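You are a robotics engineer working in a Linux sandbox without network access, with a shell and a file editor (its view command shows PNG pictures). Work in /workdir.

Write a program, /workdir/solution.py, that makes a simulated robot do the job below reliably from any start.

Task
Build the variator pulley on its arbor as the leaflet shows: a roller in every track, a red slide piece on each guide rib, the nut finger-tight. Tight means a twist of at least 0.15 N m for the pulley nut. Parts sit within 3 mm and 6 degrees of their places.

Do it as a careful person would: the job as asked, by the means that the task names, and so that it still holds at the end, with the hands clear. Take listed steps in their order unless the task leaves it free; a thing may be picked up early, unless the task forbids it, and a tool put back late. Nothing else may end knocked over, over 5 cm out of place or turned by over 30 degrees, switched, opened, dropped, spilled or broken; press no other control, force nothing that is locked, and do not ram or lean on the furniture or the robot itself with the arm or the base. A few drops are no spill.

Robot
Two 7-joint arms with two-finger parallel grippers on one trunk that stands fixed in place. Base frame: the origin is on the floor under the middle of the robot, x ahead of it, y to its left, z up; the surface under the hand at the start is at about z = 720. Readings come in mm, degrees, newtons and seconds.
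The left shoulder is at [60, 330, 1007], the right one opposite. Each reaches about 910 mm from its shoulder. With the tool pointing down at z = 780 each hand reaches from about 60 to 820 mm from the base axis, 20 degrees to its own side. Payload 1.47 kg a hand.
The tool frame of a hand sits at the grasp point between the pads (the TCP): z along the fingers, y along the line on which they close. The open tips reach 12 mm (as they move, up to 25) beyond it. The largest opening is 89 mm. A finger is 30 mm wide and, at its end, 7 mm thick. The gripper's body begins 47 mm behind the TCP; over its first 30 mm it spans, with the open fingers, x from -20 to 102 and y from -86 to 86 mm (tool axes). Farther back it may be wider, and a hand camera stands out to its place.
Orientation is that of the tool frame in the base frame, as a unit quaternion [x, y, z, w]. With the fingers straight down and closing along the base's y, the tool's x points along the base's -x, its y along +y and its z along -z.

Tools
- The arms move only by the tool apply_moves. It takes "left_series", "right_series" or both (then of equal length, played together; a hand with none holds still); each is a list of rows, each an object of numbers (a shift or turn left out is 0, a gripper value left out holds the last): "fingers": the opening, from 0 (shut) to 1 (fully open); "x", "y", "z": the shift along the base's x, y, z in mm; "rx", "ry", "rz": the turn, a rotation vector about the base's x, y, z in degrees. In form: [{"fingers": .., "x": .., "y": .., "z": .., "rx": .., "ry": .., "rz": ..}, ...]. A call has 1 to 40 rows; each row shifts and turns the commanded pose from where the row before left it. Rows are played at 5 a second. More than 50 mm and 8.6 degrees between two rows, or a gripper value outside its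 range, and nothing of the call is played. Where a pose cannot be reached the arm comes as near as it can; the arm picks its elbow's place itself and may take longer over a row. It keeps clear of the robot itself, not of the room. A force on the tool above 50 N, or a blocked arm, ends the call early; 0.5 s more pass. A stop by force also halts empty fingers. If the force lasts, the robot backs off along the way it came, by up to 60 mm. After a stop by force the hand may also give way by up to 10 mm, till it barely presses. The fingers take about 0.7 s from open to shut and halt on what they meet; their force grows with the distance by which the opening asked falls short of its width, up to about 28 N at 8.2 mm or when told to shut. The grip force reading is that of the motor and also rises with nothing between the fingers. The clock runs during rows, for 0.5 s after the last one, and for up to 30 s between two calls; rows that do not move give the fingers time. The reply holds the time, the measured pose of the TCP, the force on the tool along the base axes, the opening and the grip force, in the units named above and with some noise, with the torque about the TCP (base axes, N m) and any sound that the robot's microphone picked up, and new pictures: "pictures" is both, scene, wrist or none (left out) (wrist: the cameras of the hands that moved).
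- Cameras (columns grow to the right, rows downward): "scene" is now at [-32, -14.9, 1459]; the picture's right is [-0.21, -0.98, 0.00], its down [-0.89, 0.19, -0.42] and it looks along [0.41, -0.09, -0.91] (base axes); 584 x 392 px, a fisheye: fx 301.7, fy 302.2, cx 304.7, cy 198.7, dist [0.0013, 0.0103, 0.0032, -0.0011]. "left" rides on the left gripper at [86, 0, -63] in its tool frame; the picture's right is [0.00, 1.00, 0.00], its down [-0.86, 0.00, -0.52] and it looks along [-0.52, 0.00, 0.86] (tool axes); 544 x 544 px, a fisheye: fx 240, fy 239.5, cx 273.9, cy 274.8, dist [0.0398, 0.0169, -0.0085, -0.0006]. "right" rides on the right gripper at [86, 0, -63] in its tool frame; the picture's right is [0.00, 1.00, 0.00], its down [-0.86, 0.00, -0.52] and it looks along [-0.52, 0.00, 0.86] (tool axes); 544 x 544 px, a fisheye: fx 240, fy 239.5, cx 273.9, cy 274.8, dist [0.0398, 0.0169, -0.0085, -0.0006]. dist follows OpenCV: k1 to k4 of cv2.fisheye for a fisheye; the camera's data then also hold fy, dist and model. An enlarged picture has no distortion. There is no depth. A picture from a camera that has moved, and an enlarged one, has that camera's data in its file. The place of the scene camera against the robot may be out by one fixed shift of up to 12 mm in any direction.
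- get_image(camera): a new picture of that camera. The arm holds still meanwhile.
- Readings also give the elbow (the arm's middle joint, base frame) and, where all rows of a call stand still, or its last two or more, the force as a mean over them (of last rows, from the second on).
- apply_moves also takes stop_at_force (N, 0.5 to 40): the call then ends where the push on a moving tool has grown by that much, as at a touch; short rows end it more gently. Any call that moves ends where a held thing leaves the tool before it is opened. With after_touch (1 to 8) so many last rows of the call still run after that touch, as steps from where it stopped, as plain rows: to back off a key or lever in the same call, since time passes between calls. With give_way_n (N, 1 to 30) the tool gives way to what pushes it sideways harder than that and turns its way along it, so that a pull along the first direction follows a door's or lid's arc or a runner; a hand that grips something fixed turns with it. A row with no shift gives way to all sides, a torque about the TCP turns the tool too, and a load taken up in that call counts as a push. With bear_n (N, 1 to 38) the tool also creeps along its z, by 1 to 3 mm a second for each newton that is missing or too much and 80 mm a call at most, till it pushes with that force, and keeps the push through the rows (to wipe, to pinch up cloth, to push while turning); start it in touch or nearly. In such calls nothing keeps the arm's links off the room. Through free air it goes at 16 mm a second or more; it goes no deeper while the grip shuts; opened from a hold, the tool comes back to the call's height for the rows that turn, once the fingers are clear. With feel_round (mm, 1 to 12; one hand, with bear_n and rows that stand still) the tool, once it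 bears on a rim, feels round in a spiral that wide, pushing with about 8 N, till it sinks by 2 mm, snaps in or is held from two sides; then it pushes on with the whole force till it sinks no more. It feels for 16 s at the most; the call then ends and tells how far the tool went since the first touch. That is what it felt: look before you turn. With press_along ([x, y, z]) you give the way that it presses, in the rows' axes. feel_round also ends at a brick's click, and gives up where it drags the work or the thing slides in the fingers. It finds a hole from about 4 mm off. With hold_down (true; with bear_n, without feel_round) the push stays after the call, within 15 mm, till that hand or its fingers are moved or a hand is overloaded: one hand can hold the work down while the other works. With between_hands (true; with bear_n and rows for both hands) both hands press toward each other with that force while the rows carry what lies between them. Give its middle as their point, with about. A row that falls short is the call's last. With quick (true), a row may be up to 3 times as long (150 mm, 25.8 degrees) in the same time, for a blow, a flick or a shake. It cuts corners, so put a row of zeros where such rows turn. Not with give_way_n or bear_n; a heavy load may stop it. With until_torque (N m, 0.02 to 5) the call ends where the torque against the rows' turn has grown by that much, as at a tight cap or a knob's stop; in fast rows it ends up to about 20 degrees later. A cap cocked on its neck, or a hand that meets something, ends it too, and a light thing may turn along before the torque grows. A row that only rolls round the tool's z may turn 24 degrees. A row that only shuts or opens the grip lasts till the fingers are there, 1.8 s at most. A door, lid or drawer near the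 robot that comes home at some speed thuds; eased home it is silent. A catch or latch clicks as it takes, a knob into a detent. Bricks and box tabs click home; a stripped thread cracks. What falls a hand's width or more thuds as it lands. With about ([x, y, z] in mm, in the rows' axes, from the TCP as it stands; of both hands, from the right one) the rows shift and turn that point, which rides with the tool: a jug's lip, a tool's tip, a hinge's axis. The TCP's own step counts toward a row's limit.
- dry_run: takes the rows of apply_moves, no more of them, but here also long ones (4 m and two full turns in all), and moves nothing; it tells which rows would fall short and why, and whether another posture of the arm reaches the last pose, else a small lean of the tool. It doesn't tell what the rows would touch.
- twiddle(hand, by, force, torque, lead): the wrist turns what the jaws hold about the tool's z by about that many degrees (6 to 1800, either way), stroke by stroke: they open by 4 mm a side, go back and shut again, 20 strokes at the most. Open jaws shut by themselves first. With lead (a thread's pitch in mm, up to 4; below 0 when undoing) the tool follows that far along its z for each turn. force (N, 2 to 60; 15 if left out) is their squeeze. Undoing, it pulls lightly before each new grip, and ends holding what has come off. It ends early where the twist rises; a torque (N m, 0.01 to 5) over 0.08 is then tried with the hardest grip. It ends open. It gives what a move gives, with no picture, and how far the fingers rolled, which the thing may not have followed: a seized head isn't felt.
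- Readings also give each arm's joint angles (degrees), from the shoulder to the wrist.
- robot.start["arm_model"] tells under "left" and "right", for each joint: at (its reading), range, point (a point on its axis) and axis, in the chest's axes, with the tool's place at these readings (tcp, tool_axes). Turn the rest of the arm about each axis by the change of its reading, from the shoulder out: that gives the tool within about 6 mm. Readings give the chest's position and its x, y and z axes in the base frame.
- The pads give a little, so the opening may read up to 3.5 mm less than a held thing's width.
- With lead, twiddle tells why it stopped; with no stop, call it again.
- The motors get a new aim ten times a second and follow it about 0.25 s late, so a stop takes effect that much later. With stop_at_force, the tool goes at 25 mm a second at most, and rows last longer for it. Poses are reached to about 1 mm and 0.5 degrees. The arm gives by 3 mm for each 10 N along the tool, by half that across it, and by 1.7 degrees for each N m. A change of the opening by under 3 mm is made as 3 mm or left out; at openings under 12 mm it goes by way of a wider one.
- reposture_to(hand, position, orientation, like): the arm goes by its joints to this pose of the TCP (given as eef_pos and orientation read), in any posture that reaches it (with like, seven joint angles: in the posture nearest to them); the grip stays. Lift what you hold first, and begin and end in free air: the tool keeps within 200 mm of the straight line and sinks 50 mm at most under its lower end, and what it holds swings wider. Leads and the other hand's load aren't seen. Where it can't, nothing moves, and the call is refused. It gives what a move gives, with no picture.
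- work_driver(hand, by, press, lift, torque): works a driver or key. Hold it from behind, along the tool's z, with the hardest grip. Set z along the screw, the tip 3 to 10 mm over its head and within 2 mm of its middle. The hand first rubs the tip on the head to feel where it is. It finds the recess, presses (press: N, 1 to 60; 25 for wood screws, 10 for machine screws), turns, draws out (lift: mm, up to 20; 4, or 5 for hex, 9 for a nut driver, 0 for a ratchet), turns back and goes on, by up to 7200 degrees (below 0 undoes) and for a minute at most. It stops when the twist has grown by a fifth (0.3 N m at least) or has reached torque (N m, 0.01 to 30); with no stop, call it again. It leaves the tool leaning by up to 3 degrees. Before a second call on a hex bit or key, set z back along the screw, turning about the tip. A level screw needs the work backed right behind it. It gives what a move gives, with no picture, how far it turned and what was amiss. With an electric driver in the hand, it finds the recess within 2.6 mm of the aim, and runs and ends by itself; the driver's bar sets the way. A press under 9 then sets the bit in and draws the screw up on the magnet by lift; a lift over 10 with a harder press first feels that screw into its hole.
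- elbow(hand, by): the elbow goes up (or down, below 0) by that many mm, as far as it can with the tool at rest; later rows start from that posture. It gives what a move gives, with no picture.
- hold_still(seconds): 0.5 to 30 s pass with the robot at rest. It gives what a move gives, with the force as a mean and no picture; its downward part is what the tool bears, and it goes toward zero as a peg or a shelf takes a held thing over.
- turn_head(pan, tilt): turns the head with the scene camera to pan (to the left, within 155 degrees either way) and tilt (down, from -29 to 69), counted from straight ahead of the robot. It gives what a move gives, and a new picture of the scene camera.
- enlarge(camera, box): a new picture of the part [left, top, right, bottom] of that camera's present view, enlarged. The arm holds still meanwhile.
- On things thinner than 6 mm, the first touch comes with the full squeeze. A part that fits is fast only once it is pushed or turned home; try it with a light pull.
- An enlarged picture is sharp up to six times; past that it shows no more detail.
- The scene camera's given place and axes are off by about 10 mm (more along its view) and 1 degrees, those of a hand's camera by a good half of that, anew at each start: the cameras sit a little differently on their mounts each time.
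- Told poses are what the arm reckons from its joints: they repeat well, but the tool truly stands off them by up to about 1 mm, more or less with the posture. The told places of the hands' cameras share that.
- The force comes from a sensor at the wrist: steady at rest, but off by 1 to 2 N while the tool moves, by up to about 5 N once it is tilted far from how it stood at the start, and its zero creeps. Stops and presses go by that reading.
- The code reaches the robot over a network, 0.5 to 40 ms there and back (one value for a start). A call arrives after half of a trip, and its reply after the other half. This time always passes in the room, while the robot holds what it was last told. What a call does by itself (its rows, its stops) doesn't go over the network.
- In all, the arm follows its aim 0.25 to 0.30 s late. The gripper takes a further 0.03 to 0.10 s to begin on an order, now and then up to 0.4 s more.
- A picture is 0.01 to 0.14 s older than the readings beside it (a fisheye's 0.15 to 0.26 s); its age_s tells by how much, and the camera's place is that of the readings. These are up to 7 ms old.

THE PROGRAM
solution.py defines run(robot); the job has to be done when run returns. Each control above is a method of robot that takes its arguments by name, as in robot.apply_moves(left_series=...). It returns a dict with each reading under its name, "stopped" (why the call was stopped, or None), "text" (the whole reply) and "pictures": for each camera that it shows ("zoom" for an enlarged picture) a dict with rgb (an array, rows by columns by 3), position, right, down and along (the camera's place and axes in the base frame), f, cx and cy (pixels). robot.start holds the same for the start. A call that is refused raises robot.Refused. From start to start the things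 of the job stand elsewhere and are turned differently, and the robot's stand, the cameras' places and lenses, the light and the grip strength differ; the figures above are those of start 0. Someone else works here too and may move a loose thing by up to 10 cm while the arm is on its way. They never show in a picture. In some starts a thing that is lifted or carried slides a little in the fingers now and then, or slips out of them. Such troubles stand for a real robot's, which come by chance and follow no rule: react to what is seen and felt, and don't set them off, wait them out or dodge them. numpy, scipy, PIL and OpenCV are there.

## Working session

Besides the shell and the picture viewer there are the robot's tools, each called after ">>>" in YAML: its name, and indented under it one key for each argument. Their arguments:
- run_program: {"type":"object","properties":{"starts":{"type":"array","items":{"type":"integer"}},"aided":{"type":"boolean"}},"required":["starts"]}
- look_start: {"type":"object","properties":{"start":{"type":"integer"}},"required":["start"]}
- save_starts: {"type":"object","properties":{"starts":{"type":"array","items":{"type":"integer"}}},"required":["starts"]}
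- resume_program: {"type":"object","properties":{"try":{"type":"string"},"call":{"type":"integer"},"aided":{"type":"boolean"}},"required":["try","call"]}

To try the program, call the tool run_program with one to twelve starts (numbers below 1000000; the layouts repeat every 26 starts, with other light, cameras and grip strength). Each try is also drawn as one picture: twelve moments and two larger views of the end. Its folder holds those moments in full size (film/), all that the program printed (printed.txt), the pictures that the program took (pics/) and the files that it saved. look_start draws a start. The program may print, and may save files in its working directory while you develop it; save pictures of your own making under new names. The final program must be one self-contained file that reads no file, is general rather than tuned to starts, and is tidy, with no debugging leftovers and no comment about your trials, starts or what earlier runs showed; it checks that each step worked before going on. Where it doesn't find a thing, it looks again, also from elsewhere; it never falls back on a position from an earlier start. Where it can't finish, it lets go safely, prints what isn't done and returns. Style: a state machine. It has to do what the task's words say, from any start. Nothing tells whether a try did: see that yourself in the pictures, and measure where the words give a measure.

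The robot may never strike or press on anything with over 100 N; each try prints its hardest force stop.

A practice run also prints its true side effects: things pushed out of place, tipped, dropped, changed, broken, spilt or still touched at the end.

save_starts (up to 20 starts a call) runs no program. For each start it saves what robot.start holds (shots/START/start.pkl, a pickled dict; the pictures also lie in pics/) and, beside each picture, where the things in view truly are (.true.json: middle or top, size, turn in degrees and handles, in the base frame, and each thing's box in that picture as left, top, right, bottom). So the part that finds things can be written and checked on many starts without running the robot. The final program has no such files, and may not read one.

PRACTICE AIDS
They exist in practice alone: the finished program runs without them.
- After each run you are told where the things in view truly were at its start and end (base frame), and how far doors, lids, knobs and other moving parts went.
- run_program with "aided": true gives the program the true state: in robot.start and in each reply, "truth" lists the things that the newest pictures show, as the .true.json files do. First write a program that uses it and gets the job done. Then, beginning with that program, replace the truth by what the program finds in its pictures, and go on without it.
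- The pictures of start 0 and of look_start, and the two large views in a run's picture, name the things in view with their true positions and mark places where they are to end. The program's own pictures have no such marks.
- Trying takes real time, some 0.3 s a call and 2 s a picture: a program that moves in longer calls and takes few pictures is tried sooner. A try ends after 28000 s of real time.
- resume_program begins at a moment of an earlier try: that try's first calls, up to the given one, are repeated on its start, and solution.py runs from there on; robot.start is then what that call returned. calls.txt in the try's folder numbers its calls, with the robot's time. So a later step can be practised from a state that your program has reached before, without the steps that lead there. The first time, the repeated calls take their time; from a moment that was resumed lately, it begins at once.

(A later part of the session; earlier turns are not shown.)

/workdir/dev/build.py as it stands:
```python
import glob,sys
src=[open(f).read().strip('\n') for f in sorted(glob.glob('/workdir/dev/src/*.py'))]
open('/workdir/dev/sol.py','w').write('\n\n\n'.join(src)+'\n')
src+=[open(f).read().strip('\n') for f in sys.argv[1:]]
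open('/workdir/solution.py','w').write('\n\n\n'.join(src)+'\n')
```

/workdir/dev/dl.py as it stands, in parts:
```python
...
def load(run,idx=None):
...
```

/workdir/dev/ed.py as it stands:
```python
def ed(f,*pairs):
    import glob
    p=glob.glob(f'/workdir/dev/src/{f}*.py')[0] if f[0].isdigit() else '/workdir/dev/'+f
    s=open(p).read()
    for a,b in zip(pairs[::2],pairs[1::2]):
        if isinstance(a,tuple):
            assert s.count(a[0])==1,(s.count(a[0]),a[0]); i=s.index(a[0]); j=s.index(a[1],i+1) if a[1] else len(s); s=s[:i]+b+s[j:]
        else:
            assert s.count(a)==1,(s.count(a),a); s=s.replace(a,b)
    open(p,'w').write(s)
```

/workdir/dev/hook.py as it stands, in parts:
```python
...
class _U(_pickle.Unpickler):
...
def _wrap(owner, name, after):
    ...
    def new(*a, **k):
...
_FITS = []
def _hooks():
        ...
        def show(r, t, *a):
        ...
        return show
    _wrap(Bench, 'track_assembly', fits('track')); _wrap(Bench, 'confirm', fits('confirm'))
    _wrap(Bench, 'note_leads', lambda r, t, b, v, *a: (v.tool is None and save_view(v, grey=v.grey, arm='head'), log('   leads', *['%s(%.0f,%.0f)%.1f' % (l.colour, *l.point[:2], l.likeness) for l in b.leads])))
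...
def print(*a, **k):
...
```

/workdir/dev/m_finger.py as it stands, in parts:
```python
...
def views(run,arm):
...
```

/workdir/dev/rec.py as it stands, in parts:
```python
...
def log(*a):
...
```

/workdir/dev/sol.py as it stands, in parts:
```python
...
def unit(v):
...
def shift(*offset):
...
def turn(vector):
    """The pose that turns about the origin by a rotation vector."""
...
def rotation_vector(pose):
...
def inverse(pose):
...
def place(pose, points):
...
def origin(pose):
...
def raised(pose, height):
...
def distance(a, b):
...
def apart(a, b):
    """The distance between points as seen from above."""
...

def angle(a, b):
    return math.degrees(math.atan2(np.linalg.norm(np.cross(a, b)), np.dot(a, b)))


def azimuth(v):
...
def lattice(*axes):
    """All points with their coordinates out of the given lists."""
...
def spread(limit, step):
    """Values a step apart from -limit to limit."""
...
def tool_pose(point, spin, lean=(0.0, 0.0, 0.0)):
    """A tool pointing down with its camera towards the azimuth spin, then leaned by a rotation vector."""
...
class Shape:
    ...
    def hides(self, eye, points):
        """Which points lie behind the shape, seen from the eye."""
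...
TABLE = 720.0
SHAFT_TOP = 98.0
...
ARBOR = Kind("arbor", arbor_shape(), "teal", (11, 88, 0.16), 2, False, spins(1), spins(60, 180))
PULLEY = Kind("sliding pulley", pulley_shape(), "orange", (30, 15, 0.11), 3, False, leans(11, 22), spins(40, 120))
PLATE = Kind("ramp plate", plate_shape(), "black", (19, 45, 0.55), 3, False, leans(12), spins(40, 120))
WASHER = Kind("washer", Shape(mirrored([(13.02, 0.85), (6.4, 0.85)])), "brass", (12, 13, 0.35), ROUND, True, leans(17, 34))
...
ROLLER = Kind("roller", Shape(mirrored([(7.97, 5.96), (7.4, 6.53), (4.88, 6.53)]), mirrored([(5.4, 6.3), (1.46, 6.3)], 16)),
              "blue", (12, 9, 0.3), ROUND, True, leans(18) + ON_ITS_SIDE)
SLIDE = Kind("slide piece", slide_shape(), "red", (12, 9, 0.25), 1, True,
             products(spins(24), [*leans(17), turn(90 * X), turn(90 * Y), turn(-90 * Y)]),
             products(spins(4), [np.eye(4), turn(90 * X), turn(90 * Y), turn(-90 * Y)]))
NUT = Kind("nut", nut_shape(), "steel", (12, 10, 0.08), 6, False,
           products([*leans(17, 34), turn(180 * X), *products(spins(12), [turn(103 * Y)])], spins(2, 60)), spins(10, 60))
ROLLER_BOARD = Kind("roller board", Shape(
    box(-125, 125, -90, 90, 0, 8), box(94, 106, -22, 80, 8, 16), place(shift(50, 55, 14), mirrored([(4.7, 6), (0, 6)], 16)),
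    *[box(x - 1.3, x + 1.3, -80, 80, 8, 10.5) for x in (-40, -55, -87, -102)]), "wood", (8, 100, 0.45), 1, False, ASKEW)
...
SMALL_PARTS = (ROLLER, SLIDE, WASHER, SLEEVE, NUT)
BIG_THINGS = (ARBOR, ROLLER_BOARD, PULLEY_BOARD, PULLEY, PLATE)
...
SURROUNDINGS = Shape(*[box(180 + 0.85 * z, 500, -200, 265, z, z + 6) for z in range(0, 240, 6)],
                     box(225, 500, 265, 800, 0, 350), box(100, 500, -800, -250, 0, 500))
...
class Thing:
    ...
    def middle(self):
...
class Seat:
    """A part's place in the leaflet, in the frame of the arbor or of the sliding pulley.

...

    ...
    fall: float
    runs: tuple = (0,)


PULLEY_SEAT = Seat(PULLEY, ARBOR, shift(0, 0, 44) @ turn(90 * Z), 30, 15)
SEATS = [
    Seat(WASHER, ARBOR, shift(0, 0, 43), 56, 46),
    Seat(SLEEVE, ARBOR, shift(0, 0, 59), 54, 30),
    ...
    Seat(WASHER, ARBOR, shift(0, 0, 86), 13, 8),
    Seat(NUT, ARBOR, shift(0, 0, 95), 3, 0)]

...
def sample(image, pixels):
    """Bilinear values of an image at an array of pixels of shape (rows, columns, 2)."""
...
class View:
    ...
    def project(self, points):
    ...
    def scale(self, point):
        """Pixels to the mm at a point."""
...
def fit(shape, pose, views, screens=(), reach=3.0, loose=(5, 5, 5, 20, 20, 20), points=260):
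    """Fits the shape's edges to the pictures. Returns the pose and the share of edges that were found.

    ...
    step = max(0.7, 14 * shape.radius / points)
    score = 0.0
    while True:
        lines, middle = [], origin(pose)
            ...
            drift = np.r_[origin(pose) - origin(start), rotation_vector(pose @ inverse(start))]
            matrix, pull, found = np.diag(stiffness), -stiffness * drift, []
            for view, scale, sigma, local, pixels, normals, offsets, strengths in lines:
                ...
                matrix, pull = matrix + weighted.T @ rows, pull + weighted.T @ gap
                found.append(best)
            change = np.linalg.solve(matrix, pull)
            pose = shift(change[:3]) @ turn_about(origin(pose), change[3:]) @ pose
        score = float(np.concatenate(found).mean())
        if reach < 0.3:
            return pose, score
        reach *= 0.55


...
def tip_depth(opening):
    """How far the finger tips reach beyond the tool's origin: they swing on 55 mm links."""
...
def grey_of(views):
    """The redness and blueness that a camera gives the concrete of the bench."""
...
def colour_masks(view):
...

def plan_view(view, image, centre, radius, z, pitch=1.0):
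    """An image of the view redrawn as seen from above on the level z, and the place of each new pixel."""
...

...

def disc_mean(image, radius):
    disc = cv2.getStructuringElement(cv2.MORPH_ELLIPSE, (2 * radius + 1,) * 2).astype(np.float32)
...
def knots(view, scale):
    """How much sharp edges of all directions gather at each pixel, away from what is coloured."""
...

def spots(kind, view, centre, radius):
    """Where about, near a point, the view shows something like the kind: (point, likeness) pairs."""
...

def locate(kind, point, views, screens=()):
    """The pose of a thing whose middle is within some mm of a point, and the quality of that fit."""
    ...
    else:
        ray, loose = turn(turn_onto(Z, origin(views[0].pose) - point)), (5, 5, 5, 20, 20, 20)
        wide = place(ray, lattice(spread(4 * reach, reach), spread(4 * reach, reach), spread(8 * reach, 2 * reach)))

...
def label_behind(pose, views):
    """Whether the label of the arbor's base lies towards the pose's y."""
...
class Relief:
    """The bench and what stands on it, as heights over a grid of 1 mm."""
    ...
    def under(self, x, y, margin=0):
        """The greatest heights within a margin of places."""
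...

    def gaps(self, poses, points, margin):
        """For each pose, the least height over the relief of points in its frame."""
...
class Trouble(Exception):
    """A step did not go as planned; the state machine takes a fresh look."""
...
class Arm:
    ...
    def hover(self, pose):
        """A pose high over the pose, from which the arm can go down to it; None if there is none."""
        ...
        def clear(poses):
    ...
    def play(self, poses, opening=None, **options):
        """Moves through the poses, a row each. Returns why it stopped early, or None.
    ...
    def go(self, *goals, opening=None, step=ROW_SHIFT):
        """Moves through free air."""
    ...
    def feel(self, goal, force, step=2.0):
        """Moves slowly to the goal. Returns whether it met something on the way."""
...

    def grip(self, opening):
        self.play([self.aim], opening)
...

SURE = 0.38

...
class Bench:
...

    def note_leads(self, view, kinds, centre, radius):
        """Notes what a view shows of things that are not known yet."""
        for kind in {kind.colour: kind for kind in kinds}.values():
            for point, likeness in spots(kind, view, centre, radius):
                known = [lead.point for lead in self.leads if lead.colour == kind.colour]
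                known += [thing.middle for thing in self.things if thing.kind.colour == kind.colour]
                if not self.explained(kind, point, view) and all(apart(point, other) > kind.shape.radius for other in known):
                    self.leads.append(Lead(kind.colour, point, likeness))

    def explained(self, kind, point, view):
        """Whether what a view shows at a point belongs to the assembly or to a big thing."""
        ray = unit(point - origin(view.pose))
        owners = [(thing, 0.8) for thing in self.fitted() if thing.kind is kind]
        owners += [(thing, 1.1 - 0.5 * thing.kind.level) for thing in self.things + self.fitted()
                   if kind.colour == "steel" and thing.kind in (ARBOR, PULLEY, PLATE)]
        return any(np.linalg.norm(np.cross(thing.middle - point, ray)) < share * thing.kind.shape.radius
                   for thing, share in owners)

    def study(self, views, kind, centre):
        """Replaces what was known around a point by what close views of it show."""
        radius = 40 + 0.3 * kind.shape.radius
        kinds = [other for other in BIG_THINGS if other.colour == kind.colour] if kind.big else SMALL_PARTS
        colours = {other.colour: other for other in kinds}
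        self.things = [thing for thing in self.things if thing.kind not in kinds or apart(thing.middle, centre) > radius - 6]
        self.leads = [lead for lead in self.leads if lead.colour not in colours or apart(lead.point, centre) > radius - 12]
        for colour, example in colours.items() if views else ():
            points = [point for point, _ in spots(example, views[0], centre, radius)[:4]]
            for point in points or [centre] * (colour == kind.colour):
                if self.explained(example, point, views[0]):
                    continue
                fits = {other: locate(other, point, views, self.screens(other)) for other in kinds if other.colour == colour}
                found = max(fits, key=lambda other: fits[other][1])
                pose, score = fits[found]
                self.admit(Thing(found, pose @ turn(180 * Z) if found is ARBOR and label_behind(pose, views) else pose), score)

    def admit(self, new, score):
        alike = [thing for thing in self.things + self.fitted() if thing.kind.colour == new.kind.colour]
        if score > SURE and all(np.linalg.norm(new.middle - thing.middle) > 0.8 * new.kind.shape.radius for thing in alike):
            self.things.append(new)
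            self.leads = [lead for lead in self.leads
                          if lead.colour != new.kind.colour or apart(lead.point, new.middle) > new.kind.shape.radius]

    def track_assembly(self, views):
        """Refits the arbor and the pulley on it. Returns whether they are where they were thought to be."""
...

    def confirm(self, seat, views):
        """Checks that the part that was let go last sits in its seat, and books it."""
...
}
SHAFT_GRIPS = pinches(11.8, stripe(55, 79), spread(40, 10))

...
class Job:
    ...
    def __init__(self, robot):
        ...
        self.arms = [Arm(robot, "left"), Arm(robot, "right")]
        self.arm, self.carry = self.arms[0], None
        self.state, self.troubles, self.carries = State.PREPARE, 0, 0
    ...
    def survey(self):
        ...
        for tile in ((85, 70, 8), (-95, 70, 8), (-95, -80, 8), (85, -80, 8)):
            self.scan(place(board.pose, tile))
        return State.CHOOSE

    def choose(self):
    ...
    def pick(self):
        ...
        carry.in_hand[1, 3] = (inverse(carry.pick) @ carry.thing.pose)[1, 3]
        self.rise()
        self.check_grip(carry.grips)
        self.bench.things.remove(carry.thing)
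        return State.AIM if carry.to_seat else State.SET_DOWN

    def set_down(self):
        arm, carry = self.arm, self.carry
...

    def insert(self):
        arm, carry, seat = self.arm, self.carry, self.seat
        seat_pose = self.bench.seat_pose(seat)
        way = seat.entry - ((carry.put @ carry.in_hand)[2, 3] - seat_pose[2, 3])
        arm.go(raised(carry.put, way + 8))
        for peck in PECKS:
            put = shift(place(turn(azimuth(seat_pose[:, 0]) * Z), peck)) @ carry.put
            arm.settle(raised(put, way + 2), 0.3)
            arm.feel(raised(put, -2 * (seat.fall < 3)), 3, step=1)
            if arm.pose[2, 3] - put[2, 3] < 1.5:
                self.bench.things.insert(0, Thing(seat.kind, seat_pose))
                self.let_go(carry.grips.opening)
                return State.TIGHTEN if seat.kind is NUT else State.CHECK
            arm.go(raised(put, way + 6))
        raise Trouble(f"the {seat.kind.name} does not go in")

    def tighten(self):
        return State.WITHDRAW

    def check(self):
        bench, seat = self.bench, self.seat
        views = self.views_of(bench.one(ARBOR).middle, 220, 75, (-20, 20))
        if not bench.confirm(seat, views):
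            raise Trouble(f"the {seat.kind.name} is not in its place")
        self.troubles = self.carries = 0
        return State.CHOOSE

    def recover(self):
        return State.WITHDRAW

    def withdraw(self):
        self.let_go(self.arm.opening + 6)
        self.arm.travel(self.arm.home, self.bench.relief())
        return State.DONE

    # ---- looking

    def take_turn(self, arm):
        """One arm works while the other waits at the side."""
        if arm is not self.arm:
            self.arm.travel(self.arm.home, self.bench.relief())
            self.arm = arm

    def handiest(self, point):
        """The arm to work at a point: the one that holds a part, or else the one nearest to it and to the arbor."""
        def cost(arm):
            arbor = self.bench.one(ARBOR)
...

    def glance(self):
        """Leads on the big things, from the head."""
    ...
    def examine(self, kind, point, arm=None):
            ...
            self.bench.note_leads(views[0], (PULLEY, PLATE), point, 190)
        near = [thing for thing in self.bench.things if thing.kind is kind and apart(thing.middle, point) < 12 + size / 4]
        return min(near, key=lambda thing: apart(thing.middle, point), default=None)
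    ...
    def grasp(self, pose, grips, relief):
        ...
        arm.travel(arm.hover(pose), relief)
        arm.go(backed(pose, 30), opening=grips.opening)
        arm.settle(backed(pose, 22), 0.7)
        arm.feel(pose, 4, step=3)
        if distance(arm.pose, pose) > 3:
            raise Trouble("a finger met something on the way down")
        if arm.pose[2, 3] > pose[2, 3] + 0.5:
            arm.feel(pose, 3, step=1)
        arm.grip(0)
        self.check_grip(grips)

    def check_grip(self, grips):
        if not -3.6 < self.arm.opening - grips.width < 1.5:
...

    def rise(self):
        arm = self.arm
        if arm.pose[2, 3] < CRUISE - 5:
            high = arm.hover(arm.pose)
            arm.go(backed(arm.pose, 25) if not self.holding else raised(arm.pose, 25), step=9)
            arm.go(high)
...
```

```bash
cd /workdir/dev
python3 - <<'E'
from ed import ed
ed('27',('def plan_view','def disc_mean'),'''def plan_view(view, image, centre, radius):
    """An image of the view redrawn as seen from above on the level of the centre, and the place of each new pixel."""
    side = spread(radius, 1)
    points = (lattice(side, side, [0]) + centre).reshape(len(side), len(side), 3)
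    return sample(np.float32(image), view.project(points)), points


''',('def spots','def locate'),'''def spots(kind, views, centre, radius):
    """Where about, near a point, all the views show something like the kind: (point, likeness) pairs, the likeliest first.

    A single view cannot tell the height, so the usual one is taken.
    """
    height, size, least = kind.blob
    levels = [TABLE + height] if len(views) < 2 or kind.level else TABLE + np.arange(2, 115, 4)
    plans = []
    for view in views:
        image = knots(view, view.scale(centre)) if kind.colour == "steel" else colour_masks(view)[kind.colour]
        layers = [plan_view(view, image, (*centre[:2], z), radius + size) for z in levels]
        plans.append([plan if kind.colour == "steel" else disc_mean(plan, size) for plan, _ in layers])
    likeness = np.prod(np.maximum(plans, 0), 0).ravel() ** (1 / len(views)) / least
    points, found = np.reshape([points for _, points in layers], (-1, 3)), []
    left = np.nonzero(likeness > 1)[0]
    while len(left) and len(found) < 12:
        best = left[likeness[left].argmax()]
        found.append((points[best], float(likeness[best])))
        for view in views:
            left = left[off_ray(points[left], origin(view.pose), points[best]) > 1.2 * kind.shape.radius]
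    return [(point, value) for point, value in found if apart(point, centre) < radius]


''')
ed('00','def angle(a, b):','''def off_ray(points, eye, target):
    """How far points lie off the line of sight from the eye to a target."""
    return np.linalg.norm(np.cross(points - target, unit(target - eye)), axis=-1)


def angle(a, b):''')
E
python3 build.py; cat > t_sp2.py <<'E'
from t_loc import *
R={n:[] for n in K}
for s in (0,3,5,7,9,13,18,20):
    V=load(f'015_start{s}',range(1,5));g={a:grey_of([v for v in V if v.arm==a]) for a in ('left','right')}
    for (n,P),V in groups(s).items():
        for v in V: v.grey=g[v.arm]
        t0=time.time();F=spots(K[n],V,np.array(P,float),43)
        F=sorted([(np.linalg.norm(p-P),*(p-P),w,i,len(F),time.time()-t0) for i,(p,w) in enumerate(F)])
        R[n].append(F[0] if F else (99,)*8)
        for v in V: v.cache={};v.gradients={}
for n,r in R.items():
    r=np.array(r);print(n,'t',r[:,7].min());print(r[np.argsort(-r[:,0])[:8 if K[n].colour=='steel' else 3],:7],'minlike',r[:,4].min())
E
python3 t_sp2.py
```

```text
pulley nut t 0.20814156532287598
[[11.49  2.    8.    8.    3.19  0.    2.  ]
 [10.44  3.   -6.    8.    3.21  0.    2.  ]
 [10.2   2.    6.   -8.    3.91  0.    4.  ]
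 [ 9.95 -7.    1.    7.    3.88  0.    4.  ]
 [ 9.11 -1.    9.   -1.    2.15  0.    3.  ]
 [ 9.06  3.    8.   -3.    2.83  1.    2.  ]
 [ 7.35  1.   -7.    2.    3.19  0.    2.  ]
 [ 6.4  -1.    6.    2.    2.36  0.    3.  ]] minlike 2.1503047943115234
steel sleeve t 0.20081138610839844
[[24.78 -7.   -6.   23.    2.89  0.    3.  ]
 [19.52 -2.   -4.   19.    2.98  0.    1.  ]
 [16.61 14.   -8.   -4.    2.86  1.    3.  ]
 [14.59  1.   14.    4.    3.24  0.    2.  ]
 [12.08  3.   -4.   11.    2.97  0.    2.  ]
 [10.05  8.    6.    1.    2.54  0.    2.  ]
 [ 9.27  6.   -7.   -1.    2.81  0.    2.  ]
 [ 9.11  3.    5.    7.    2.76  0.    1.  ]] minlike 2.5364174842834473
roller weight t 0.07551264762878418
[[ 4.24 -1.    1.   -4.    1.86  0.    2.  ]
 [ 4.24 -1.   -1.   -4.    1.8   0.    1.  ]
 [ 4.12  0.    1.   -4.    1.86  0.    1.  ]] minlike 1.717112421989441
slide piece t 0.07596087455749512
[[ 4.24  1.    1.   -4.    2.82  0.    1.  ]
 [ 3.74  2.    1.   -3.    3.35  0.    1.  ]
 [ 3.61  0.   -2.   -3.    3.33  0.    1.  ]] minlike 2.6663432121276855
pulley washer t 0.08120322227478027
[[99.   99.   99.   99.   99.   99.   99.  ]
 [ 4.36  3.    1.   -3.    1.76  0.    1.  ]
 [ 4.12  2.    2.   -3.    1.8   0.    1.  ]] minlike 1.7499903440475464
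sliding pulley t 0.09076571464538574
[[99.   99.   99.   99.   99.   99.   99.  ]
 [ 6.08  0.   -1.    6.    2.62  0.    1.  ]
 [ 6.08 -1.    0.    6.    2.37  0.    1.  ]] minlike 1.1105754375457764
ramp plate t 0.1948986053466797
[[ 99.    99.    99.    99.    99.    99.    99.  ]
 [ 24.21  12.    -9.   -19.     1.37   0.     1.  ]
 [ 23.26  12.    -6.   -19.     1.41   0.     1.  ]] minlike 1.1946470737457275
pulley arbor t 0.03012537956237793
[[ 39.1   -6.    -7.   -38.     1.68   0.     1.  ]
 [ 38.69  -7.     2.   -38.     1.6    0.     1.  ]
 [ 38.54  -5.    -4.   -38.     1.66   0.     1.  ]] minlike 1.5122748613357544
```

```bash
cd /workdir/dev && python3 - <<'E'
from ed import ed
ed('20','''            matrix, pull, found = np.diag(stiffness), -stiffness * drift, []''','''            matrix, pull, found, wanted = np.diag(stiffness), -stiffness * drift, np.zeros((2, 2)), np.eye(2)''',
'''                found.append(best)
''','''                found, wanted = found + (normals.T * best) @ normals, wanted + normals.T @ normals
''','''        score = float(np.concatenate(found).mean())
        if reach < 0.3:
            return pose, score
''','''        if reach < 0.3:
            return pose, float(np.linalg.eigvals(np.linalg.solve(wanted, found)).real.min())
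''',"    score = 0.0\n","",
"Returns the pose and the share of edges that were found.","Returns the pose, and the share of edges found in the worst direction.")
ed('27','''        wide = place(ray, lattice(spread(4 * reach, reach), spread(4 * reach, reach), spread(8 * reach, 2 * reach)))''',
'''        side = spread(15, 1.85) if kind.colour == "steel" else spread((6 if kind.big else 4) * reach, reach)
        wide = place(ray, lattice(side, side, spread(8 * reach, 2 * reach)))''',
"origin(views[0].pose) - point)), (5","sum(origin(view.pose) - point for view in views))), (5")
ed('35',('    def note_leads','    def track_assembly'),'''    def note_leads(self, view, kinds, centre, radius):
        """Notes what a view shows of things that are not known yet."""
        relief = self.relief()
        for kind in {kind.colour: kind for kind in kinds}.values():
            for point, likeness in spots(kind, [view], centre, radius):
                point = relief.first_touch(origin(view.pose), point)
                known = [lead.point for lead in self.leads if lead.colour == kind.colour]
                known += [thing.middle for thing in self.things if thing.kind.colour == kind.colour]
                if not self.explained(kind, point, view) and all(apart(point, other) > 1.2 * kind.shape.radius for other in known):
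                    self.leads.append(Lead(kind.colour, point, likeness))

    def explained(self, kind, point, view):
        """Whether what a view shows at a point belongs to the surroundings, to the assembly or to a known thing."""
        eye, board = origin(view.pose), self.one(ROLLER_BOARD)
        if board and SURROUNDINGS.hides(place(inverse(board.pose), eye), place(inverse(board.pose), [point]))[0]:
            return True
        owners = [(thing, 0.8) for thing in self.fitted() if thing.kind is kind]
        owners += [(thing, 0.6 if thing.kind is ARBOR else 1.1) for thing in self.things + self.fitted()
                   if kind.colour == "steel" and thing.kind.colour != "wood"]
        return any(off_ray(thing.middle, eye, point) < share * thing.kind.shape.radius for thing, share in owners)

    def study(self, views, kind, centre):
        """Replaces what was known around a point by what close views of it show."""
        radius = 40 + 0.3 * kind.shape.radius
        kinds = [other for other in BIG_THINGS if other.colour == kind.colour] if kind.big else SMALL_PARTS
        colours = {other.colour: other for other in kinds}
        self.things = [thing for thing in self.things if thing.kind not in kinds or apart(thing.middle, centre) > radius - 8]
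        self.leads = [lead for lead in self.leads if lead.colour not in colours or apart(lead.point, centre) > radius - 14]
        floor = Relief([(thing.kind.shape, thing.pose) for thing in self.things if thing.kind.colour == "wood"])
        relief = self.relief()
        for colour, example in colours.items() if views else ():
            points = [point for point, _ in spots(example, views, centre, radius)[:4]]
            for point in points or [centre.copy()] * (colour == kind.colour):
                if self.explained(example, point, views[0]):
                    continue
                point[2] = max(min(point[2], relief.under(*point[:2], 8) + 14), TABLE + example.blob[0])
                fits = {other: locate(other, point, views, self.screens(other)) for other in kinds if other.colour == colour}
                found = max(fits, key=lambda other: fits[other][1])
                pose, score = fits[found]
                thing = Thing(found, pose @ turn(180 * Z) if found is ARBOR and label_behind(pose, views) else pose)
                if score > SURE and thing.middle[2] > floor.under(*thing.middle[:2]) - 2:
                    self.admit(thing)

    def admit(self, new):
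        alike = [thing for thing in self.things + self.fitted() if thing.kind.colour == new.kind.colour]
        if all(np.linalg.norm(new.middle - thing.middle) > 0.8 * new.kind.shape.radius for thing in alike):
            self.things.append(new)
            self.leads = [lead for lead in self.leads
                          if lead.colour != new.kind.colour or apart(lead.point, new.middle) > 1.3 * new.kind.shape.radius]

''',"SURE = 0.38","SURE = 0.3")
ed('28','    def gaps(','''    def first_touch(self, eye, point):
        """Where a small thing that is seen towards a point would lie: there, or on something higher before it."""
        ray = np.linspace(point + (eye - point) * 80 / (eye[2] - point[2]), point, 60)
        touches = ray[:, 2] < np.minimum(self.under(ray[:, 0], ray[:, 1]) + 4, TABLE + SHAFT_TOP)
        return ray[touches.argmax() if touches.any() else -1]

    def gaps(''')
ed('50',('    def insert','    def tighten'),'''    def insert(self):
        arm, carry, seat = self.arm, self.carry, self.seat
        seat_pose = self.bench.seat_pose(seat)
        way = seat.entry - ((carry.put @ carry.in_hand)[2, 3] - seat_pose[2, 3])
        arm.go(raised(carry.put, way + 12))
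        for peck in PECKS:
            put = shift(place(turn(azimuth(seat_pose[:, 0]) * Z), peck)) @ carry.put
            arm.go(raised(put, way + 4), step=8)
            arm.feel(raised(put, -2 * (seat.fall < 3)), 3)
            if seat.on_shaft and abs(arm.pose[2, 3] - put[2, 3] - way) < 2:
                arm.feel_round()
            if arm.pose[2, 3] - put[2, 3] < 2:
                self.bench.things.insert(0, Thing(seat.kind, seat_pose))
                self.let_go(carry.grips.opening)
                return State.TIGHTEN if seat.kind is NUT else State.CHECK
            arm.go(raised(put, way + 6), step=10)
        raise Trouble(f"the {seat.kind.name} does not go in")

''','''        arm.go(backed(pose, 30), opening=grips.opening)
        arm.settle(backed(pose, 22), 0.7)
''','''        arm.go(backed(pose, 40), backed(pose, 24), opening=grips.opening)
''','''        if arm.pose[2, 3] > pose[2, 3] + 0.5:
            arm.feel(pose, 3, step=1)
''','',"arm.hover(arm.pose)","arm.hover(arm.aim)","backed(arm.pose, 25) if not self.holding else raised(arm.pose, 25)","raised(arm.aim, 25) if self.holding else backed(arm.aim, 25)")
ed('30','    def grip(','''    def feel_round(self):
        """Lets a part that bears on the end of the shaft find it, and slides it down."""
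        self.play([self.aim], bear_n=3, feel_round=3, press_along=[0, 0, -1])
        self.aim = self.pose

    def grip(''')
ed('15','''    runs: tuple = (0,)
''','''    runs: tuple = (0,)

    @property
    def on_shaft(self):
        return self.kind not in (ROLLER, SLIDE)
''',"Seat(WASHER, ARBOR, shift(0, 0, 43), 56, 46)","Seat(WASHER, ARBOR, shift(0, 0, 42), 57, 46)")
E
python3 build.py; cat > t_study.py <<'E'
from t_loc import *
R=[];old=sol.locate
def loc(k,p,V,S=()):
    r=old(k,p,V,S);R.append((k,r));return r
sol.locate=loc
T={};F={}
for s in map(int,sys.argv[1:]):
    V=load(f'015_start{s}',range(1,5));g={a:grey_of([v for v in V if v.arm==a]) for a in ('left','right')}
    G=groups(s)
    for (n,P),V in G.items():
        for v in V: v.grey=g[v.arm]
        b=Bench();R.clear();b.study(V,K[n],np.array(P,float)+[5,-4,0])
        if not any(t.kind is K[n] and np.linalg.norm(t.middle-P)<2.5 for t in b.things): print('MISS',s,n,P)
        for k,(p,sc) in R:
            ok=any(K[m] is k and np.linalg.norm(place(p,k.shape.middle)-Q)<2.5 for m,Q in G)
            (T if ok else F).setdefault(k.name,[]).append(sc)
        for v in V: v.cache={};v.gradients={}
for n in T: print(n,'true',np.sort(T[n])[:5],'false',np.sort(F.get(n,[0]))[::-1][:6])
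E
export OMP_NUM_THREADS=1 OPENBLAS_NUM_THREADS=1; (python3 t_study.py 0 3 5 7 > /tmp/o1 & python3 t_study.py 9 13 18 20 > /tmp/o2; wait); cat /tmp/o1 /tmp/o2
```

```text
sliding pulley true [0.51 0.61 0.67 0.7 ] false [0]
ramp plate true [0.41 0.57 0.6  0.65] false [0]
arbor true [0.42 0.53 0.54 0.6 ] false [0]
washer true [0.41 0.54 0.58 0.59 0.61] false [0]
steel sleeve true [0.5  0.51 0.58 0.59 0.6 ] false [0.23 0.23 0.23 0.22 0.21 0.21]
roller true [0.2  0.51 0.52 0.54 0.58] false [0]
slide piece true [0.48 0.51 0.52 0.53 0.53] false [0.55 0.5  0.42]
nut true [0.51 0.55 0.55 0.57 0.61] false [0.21 0.19 0.16 0.15 0.15 0.14]
arbor true [0.52 0.53 0.54 0.61] false [0]
washer true [0.49 0.55 0.58 0.61 0.64] false [0]
sliding pulley true [0.67 0.68 0.72 0.75] false [0]
roller true [0.41 0.5  0.52 0.53 0.55] false [0.19]
slide piece true [0.42 0.5  0.5  0.52 0.59] false [0]
ramp plate true [0.56 0.58 0.58 0.59] false [0]
steel sleeve true [0.53 0.57 0.6  0.64] false [0.26 0.26 0.22 0.2  0.2  0.2 ]
nut true [0.35 0.38 0.51 0.57 0.57] false [0.21 0.16 0.15 0.14 0.14 0.13]
```

```bash
cd /workdir/dev && python3 - <<'E'
from ed import ed
ed('35',"SURE = 0.3","SURE = 0.32",('    def study','    def admit'),'''    def study(self, views, kind, centre):
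        """Replaces what was known around a point by what close views of it show."""
        radius = 40 + 0.3 * kind.shape.radius
        kinds = [other for other in BIG_THINGS if other.colour == kind.colour] if kind.big else SMALL_PARTS
        colours = {other.colour: other for other in kinds}
        former = [thing for thing in self.things if thing.kind in kinds and apart(thing.middle, centre) < radius - 8]
        self.things = [thing for thing in self.things if thing not in former]
        self.leads = [lead for lead in self.leads if lead.colour not in colours or apart(lead.point, centre) > radius - 14]
        if len(views) < 2:
            return
        relief = self.relief()
        fits = [(thing.kind, *fit(thing.kind.shape, thing.pose, views, self.screens(thing.kind)))
                for thing in former if not thing.kind.level]
        for colour, example in colours.items():
            points = [point for point, _ in spots(example, views, centre, radius)[:3]]
            for point in points or [centre.copy()] * (colour == kind.colour):
                if not self.explained(example, point, views[0]):
                    point[2] = max(min(point[2], relief.under(*point[:2], 8) + 14), TABLE + example.blob[0])
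                    fits += [(other, *locate(other, point, views, self.screens(other))) for other in kinds if other.colour == colour]
        boards = Relief([(thing.kind.shape, thing.pose) for thing in self.things if thing.kind.colour == "wood"])
        for found, pose, score in sorted(fits, key=lambda entry: -entry[2]):
            thing = Thing(found, pose @ turn(180 * Z) if found is ARBOR and label_behind(pose, views) else pose)
            if score > SURE and thing.middle[2] > boards.under(*thing.middle[:2]) - 2:
                self.admit(thing)

''',('    def confirm',None),'''    def sight(self, seat, views):
        """Finds the part that was let go last at its seat. Returns it, or None."""
        kind, thing = seat.kind, self.one(seat.kind)
        self.track_assembly(views)
        screens = self.screens(kind)
        pose, score = fit(kind.shape, self.seat_pose(seat), views, screens)
        if score < SURE + 0.1 or kind is NUT:
            pose, score = max((pose, score), locate(kind, thing.middle, views, screens), key=lambda pair: pair[1])
        if score < SURE:
            return None
        thing.pose = pose
        return thing

    def misfit(self, seat, pose):
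        """How far a pose is off a seat, in mm and in degrees."""
        expected = self.seat_pose(seat)
        pose = min(seat.kind.alike(pose), key=lambda other: np.abs(other - expected).sum())
        turned = np.linalg.norm(rotation_vector(inverse(pose) @ expected))
        return distance(pose, expected), turned if seat.kind in (SLIDE, PLATE) else angle(pose[:3, 2], expected[:3, 2])

    def book(self, seat, thing):
        self.things.remove(thing)
        self.built.append(seat)
        if seat.kind is PULLEY:
            self.pulley_on_arbor = inverse(self.one(ARBOR).pose) @ thing.pose
''')
ed('40',"SHAFT_GRIPS =","TURNING_GRIPS = Grips(19.1, tool_pose((0, 0, 4.5 + tip_depth(19.1)), 0)[None], np.zeros(1))\nSHAFT_GRIPS =")
ed('15',"Seat(NUT, ARBOR, shift(0, 0, 95), 3, 0)]","Seat(NUT, ARBOR, shift(0, 0, 95), 3, 0)]")
ed('50',('    def tighten','    def withdraw'),'''    def tighten(self):
        arm, bench = self.arm, self.bench
        nut = self.sight()
        pick = Choices([arm], bench.relief(without=nut), TURNING_GRIPS, NUT.alike(nut.pose)).best(arm)
        return State.DONE

    def check(self):
        seat, thing = self.seat, self.sight()
        off, askew = self.bench.misfit(seat, thing.pose)
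        if off > 2.5 or askew > 6:
            raise Trouble(f"the {seat.kind.name} is {off:.1f} mm and {askew:.0f} degrees off its place")
        self.bench.book(seat, thing)
        self.troubles = self.carries = 0
        return State.CHOOSE

    def recover(self):
        """Gets the hand clear. A part that is still held is set down; a lost one is looked for where it went."""
        arm, carry = self.arm, self.carry
        arm.aim = arm.pose
        if self.holding and self.gripped(carry.grips):
            self.rise()
            carry.to_seat = False
            self.replan_put()
            return State.SET_DOWN
        if self.holding:
            self.bench.leads.append(Lead(carry.thing.kind.colour, np.r_[(arm.pose @ carry.in_hand)[:2, 3], TABLE + 12], np.inf))
        self.let_go(arm.opening + 6)
        return State.PREPARE if any(each.grey is None for each in self.arms) else State.CHOOSE if self.surveyed else State.SURVEY

''',"    def glance(self):",'''    def sight(self):
        """The part that was let go last, as it lies at its seat."""
        point = place(self.bench.one(ARBOR).pose, (0, 0, 65))
        thing = self.bench.sight(self.seat, self.views_of(point, 215, 70, (-20, 20)))
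        if thing is None:
            raise Trouble(f"the {self.seat.kind.name} is not to be seen in its place")
        return thing

    def glance(self):''',('    def check_grip','    def rise'),'''    def gripped(self, grips):
        return -3.6 < self.arm.opening - grips.width < 1.5 and self.arm.squeeze > 8

    def check_grip(self, grips):
        if not self.gripped(grips):
            raise Trouble(f"the fingers stand {self.arm.opening} mm apart instead of {grips.width}")

''',"self.arm, self.carry = self.arms[0], None","self.arm, self.carry, self.surveyed = self.arms[0], None, False",
"            self.scan(place(board.pose, tile))\n","            self.scan(place(board.pose, tile))\n        self.surveyed = True\n",
'''        self.rise()
        self.check_grip(carry.grips)
        self.bench.things.remove(carry.thing)
''','''        self.bench.things.remove(carry.thing)
        self.rise()
        self.check_grip(carry.grips)
''',"12 + size / 4]","12 + size / 2.5]")
ed('hook.py',"_wrap(Bench, 'confirm', fits('confirm'))","_wrap(Bench, 'sight', fits('sight')); _wrap(Bench, 'study', lambda *a: _FITS.clear()); _wrap(Bench, 'misfit', lambda r, *a: log('   misfit %.1f %.1f' % r))")
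E
./mk -e 'STOP=lambda j: j.troubles>2 or j.robot.clock>1500'
```

```text
(no output)
```

>>> run_program:
  starts: [22,11,24,0]

```text
start 22: the program ran to its end; ended at 553 s after 381 calls; force stops 0; side effects: none; picture: runs/020_start22/film.png
truly, at the start (base frame, mm): pulley arbor middle [660.0, 133.0, 769.0], turned -79.0 degrees; pulley washer middle [749.0, -7.0, 737.0], turned -82.0 degrees; pulley washer middle [757.0, -62.0, 737.0], turned -82.0 degrees; steel sleeve middle [703.0, -55.0, 743.0], turned 49.0 degrees; sliding pulley middle [503.0, 301.0, 751.0], turned -29.0 degrees; roller weight middle [623.0, 5.0, 736.0], turned 97.0 degrees; roller weight middle [635.0, -107.0, 736.0], turned -72.0 degrees; roller weight middle [665.0, -95.0, 736.0], turned -149.0 degrees; roller weight middle [667.0, -19.0, 736.0], turned -140.0 degrees; roller weight middle [523.0, -114.0, 726.0], turned 32.0 degrees; roller weight middle [533.0, -58.0, 736.0], turned -173.0 degrees; slide piece middle [581.0, -188.0, 728.0], turned 3.0 degrees; slide piece middle [802.0, -153.0, 728.0], turned -18.0 degrees; slide piece middle [752.0, -120.0, 736.0], turned -148.0 degrees; ramp plate middle [645.0, 352.0, 741.0], turned -87.0 degrees; pulley nut middle [662.0, -179.0, 726.0], turned 151.0 degrees
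truly, at the end (base frame, mm): pulley arbor middle [659.0, 135.0, 769.0], turned -79.0 degrees; pulley washer middle [749.0, -7.0, 737.0], turned -82.0 degrees; pulley washer middle [659.0, 134.0, 762.0], turned -130.0 degrees; steel sleeve middle [658.0, 134.0, 778.0], turned 43.0 degrees; sliding pulley middle [658.0, 134.0, 778.0], turned -79.0 degrees; roller weight middle [623.0, 5.0, 736.0], turned 97.0 degrees; roller weight middle [635.0, -107.0, 736.0], turned -72.0 degrees; roller weight middle [665.0, -95.0, 736.0], turned -149.0 degrees; roller weight middle [439.0, 29.0, 728.0], turned 120.0 degrees; roller weight middle [523.0, -114.0, 726.0], turned 32.0 degrees; roller weight middle [533.0, -58.0, 736.0], turned -173.0 degrees; slide piece middle [581.0, -188.0, 728.0], turned 3.0 degrees; slide piece middle [802.0, -153.0, 728.0], turned -18.0 degrees; slide piece middle [752.0, -120.0, 736.0], turned -148.0 degrees; ramp plate middle [645.0, 352.0, 741.0], turned -87.0 degrees; pulley nut middle [662.0, -179.0, 726.0], turned 151.0 degrees
built 3

start 11: the program ran to its end; ended at 674 s after 412 calls; force stops 0; side effects: none; picture: runs/020_start11/film.png
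truly, at the start (base frame, mm): pulley arbor middle [635.0, 166.0, 769.0], turned 68.0 degrees; pulley washer middle [701.0, 13.0, 737.0], turned -91.0 degrees; pulley washer middle [700.0, -42.0, 737.0], turned -91.0 degrees; steel sleeve middle [645.0, -52.0, 743.0], turned -97.0 degrees; sliding pulley middle [596.0, 339.0, 751.0], turned 136.0 degrees; roller weight middle [532.0, 39.0, 736.0], turned -52.0 degrees; roller weight middle [580.0, -117.0, 736.0], turned -132.0 degrees; roller weight middle [697.0, -98.0, 736.0], turned -125.0 degrees; roller weight middle [663.0, 45.0, 736.0], turned -55.0 degrees; roller weight middle [601.0, 13.0, 736.0], turned 144.0 degrees; roller weight middle [450.0, -116.0, 726.0], turned -40.0 degrees; slide piece middle [666.0, 0.0, 736.0], turned 3.0 degrees; slide piece middle [631.0, -84.0, 736.0], turned 122.0 degrees; ramp plate middle [709.0, 426.0, 741.0], turned -64.0 degrees; pulley nut middle [512.0, -114.0, 736.0], turned -73.0 degrees; oil filler plug middle [765.0, -382.0, 1005.0], turned -91.0 degrees
truly, at the end (base frame, mm): pulley arbor middle [635.0, 166.0, 769.0], turned 68.0 degrees; pulley washer middle [701.0, 13.0, 737.0], turned -91.0 degrees; steel sleeve middle [645.0, -52.0, 743.0], turned -97.0 degrees; sliding pulley middle [596.0, 339.0, 751.0], turned 136.0 degrees; roller weight middle [532.0, 39.0, 736.0], turned -52.0 degrees; roller weight middle [580.0, -117.0, 736.0], turned -132.0 degrees; roller weight middle [697.0, -98.0, 736.0], turned -125.0 degrees; roller weight middle [663.0, 45.0, 736.0], turned -55.0 degrees; roller weight middle [601.0, 13.0, 736.0], turned 144.0 degrees; roller weight middle [450.0, -116.0, 726.0], turned -40.0 degrees; slide piece middle [666.0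, 0.0, 736.0], turned 3.0 degrees; slide piece middle [631.0, -84.0, 736.0], turned 122.0 degrees; ramp plate middle [709.0, 426.0, 741.0], turned -64.0 degrees; pulley nut middle [512.0, -114.0, 736.0], turned -73.0 degrees; extension bar middle [619.0, -633.0, 729.0], turned -91.0 degrees; pulley board middle [651.0, 398.0, 728.0], turned -64.0 degrees
survey: no pulley board is to be found
survey: no pulley board is to be found
survey: no pulley board is to be found
built 0

start 24: the program ran to its end; ended at 1114 s after 610 calls; force stops 0; side effects: va sleeve is still touched; picture: runs/020_start24/film.png
truly, at the start (base frame, mm): pulley arbor middle [615.0, 209.0, 769.0], turned 116.0 degrees; pulley washer middle [755.0, 66.0, 737.0], turned -81.0 degrees; steel sleeve middle [621.0, 95.0, 730.0], turned -168.0 degrees; sliding pulley middle [479.0, 428.0, 751.0], turned 100.0 degrees; roller weight middle [680.0, -86.0, 736.0], turned 26.0 degrees; roller weight middle [552.0, -4.0, 736.0], turned -82.0 degrees; roller weight middle [715.0, 83.0, 736.0], turned 10.0 degrees; roller weight middle [472.0, -80.0, 728.0], turned -75.0 degrees; roller weight middle [667.0, -4.0, 736.0], turned 30.0 degrees; slide piece middle [706.0, 14.0, 736.0], turned -67.0 degrees; slide piece middle [582.0, -78.0, 738.0], turned -130.0 degrees; slide piece middle [514.0, 68.0, 728.0], turned -18.0 degrees; ramp plate middle [612.0, 413.0, 741.0], turned -74.0 degrees; pulley nut middle [679.0, -41.0, 734.0], turned 120.0 degrees; roller board middle [665.0, -5.0, 730.0], turned -81.0 degrees; cover bolt middle [882.0, -329.0, 916.0], turned 94.0 degrees
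truly, at the end (base frame, mm): pulley arbor middle [615.0, 209.0, 769.0], turned 116.0 degrees; pulley washer middle [615.0, 210.0, 762.0], turned -129.0 degrees; pulley washer middle [764.0, 11.0, 737.0], turned -81.0 degrees; steel sleeve middle [582.0, 194.0, 897.0], turned 73.0 degrees; sliding pulley middle [479.0, 428.0, 751.0], turned 100.0 degrees; roller weight middle [680.0, -86.0, 736.0], turned 26.0 degrees; roller weight middle [552.0, -4.0, 736.0], turned -82.0 degrees; roller weight middle [715.0, 83.0, 736.0], turned 10.0 degrees; roller weight middle [472.0, -80.0, 728.0], turned -75.0 degrees; roller weight middle [790.0, -31.0, 736.0], turned -57.0 degrees; roller weight middle [667.0, -4.0, 736.0], turned 30.0 degrees; slide piece middle [706.0, 14.0, 736.0], turned -67.0 degrees; slide piece middle [582.0, -78.0, 738.0], turned -130.0 degrees; slide piece middle [514.0, 68.0, 728.0], turned -18.0 degrees; ramp plate middle [612.0, 413.0, 741.0], turned -74.0 degrees; pulley nut middle [679.0, -41.0, 734.0], turned 120.0 degrees
plan: no washer is to be found
plan: no washer is to be found
pick: a finger met something on the way down
aim: the right arm could not change its posture: it found no way there; nothing moved
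recover: there is no way to put the steel sleeve down
built 1

start 0: the program ran to its end; ended at 657 s after 411 calls; force stops 0; side effects: none; picture: runs/020_start0/film.png
truly, at the start (base frame, mm): pulley arbor middle [721.0, -94.0, 769.0], turned 95.0 degrees; pulley washer middle [784.0, -261.0, 737.0], turned -102.0 degrees; pulley washer middle [773.0, -315.0, 737.0], turned -102.0 degrees; steel sleeve middle [639.0, -229.0, 745.0], turned 80.0 degrees; sliding pulley middle [663.0, 201.0, 746.0], turned -115.0 degrees; roller weight middle [597.0, -271.0, 738.0], turned 170.0 degrees; roller weight middle [540.0, -379.0, 728.0], turned -126.0 degrees; roller weight middle [602.0, -302.0, 736.0], turned -102.0 degrees; roller weight middle [687.0, -353.0, 736.0], turned 104.0 degrees; roller weight middle [558.0, -274.0, 736.0], turned -108.0 degrees; roller weight middle [680.0, -271.0, 736.0], turned 159.0 degrees; slide piece middle [768.0, -201.0, 725.0], turned 79.0 degrees; slide piece middle [730.0, -336.0, 736.0], turned 113.0 degrees; slide piece middle [739.0, -373.0, 736.0], turned 65.0 degrees; ramp plate middle [814.0, 148.0, 741.0], turned -80.0 degrees; pulley nut middle [788.0, -398.0, 732.0], turned 69.0 degrees
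truly, at the end (base frame, mm): pulley arbor middle [721.0, -94.0, 769.0], turned 95.0 degrees; pulley washer middle [773.0, -315.0, 737.0], turned -102.0 degrees; steel sleeve middle [639.0, -229.0, 745.0], turned 80.0 degrees; sliding pulley middle [663.0, 201.0, 746.0], turned -115.0 degrees; roller weight middle [597.0, -271.0, 738.0], turned 170.0 degrees; roller weight middle [540.0, -379.0, 728.0], turned -126.0 degrees; roller weight middle [602.0, -302.0, 736.0], turned -102.0 degrees; roller weight middle [687.0, -353.0, 736.0], turned 104.0 degrees; roller weight middle [558.0, -274.0, 736.0], turned -108.0 degrees; roller weight middle [680.0, -271.0, 736.0], turned 159.0 degrees; slide piece middle [768.0, -201.0, 725.0], turned 79.0 degrees; slide piece middle [730.0, -336.0, 736.0], turned 113.0 degrees; slide piece middle [739.0, -373.0, 736.0], turned 65.0 degrees; ramp plate middle [814.0, 148.0, 741.0], turned -80.0 degrees; pulley nut middle [788.0, -398.0, 732.0], turned 69.0 degrees; plaster flake middle [569.0, 498.0, 721.0], turned -51.0 degrees
survey: no pulley board is to be found
survey: no pulley board is to be found
survey: no pulley board is to be found
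built 0
```

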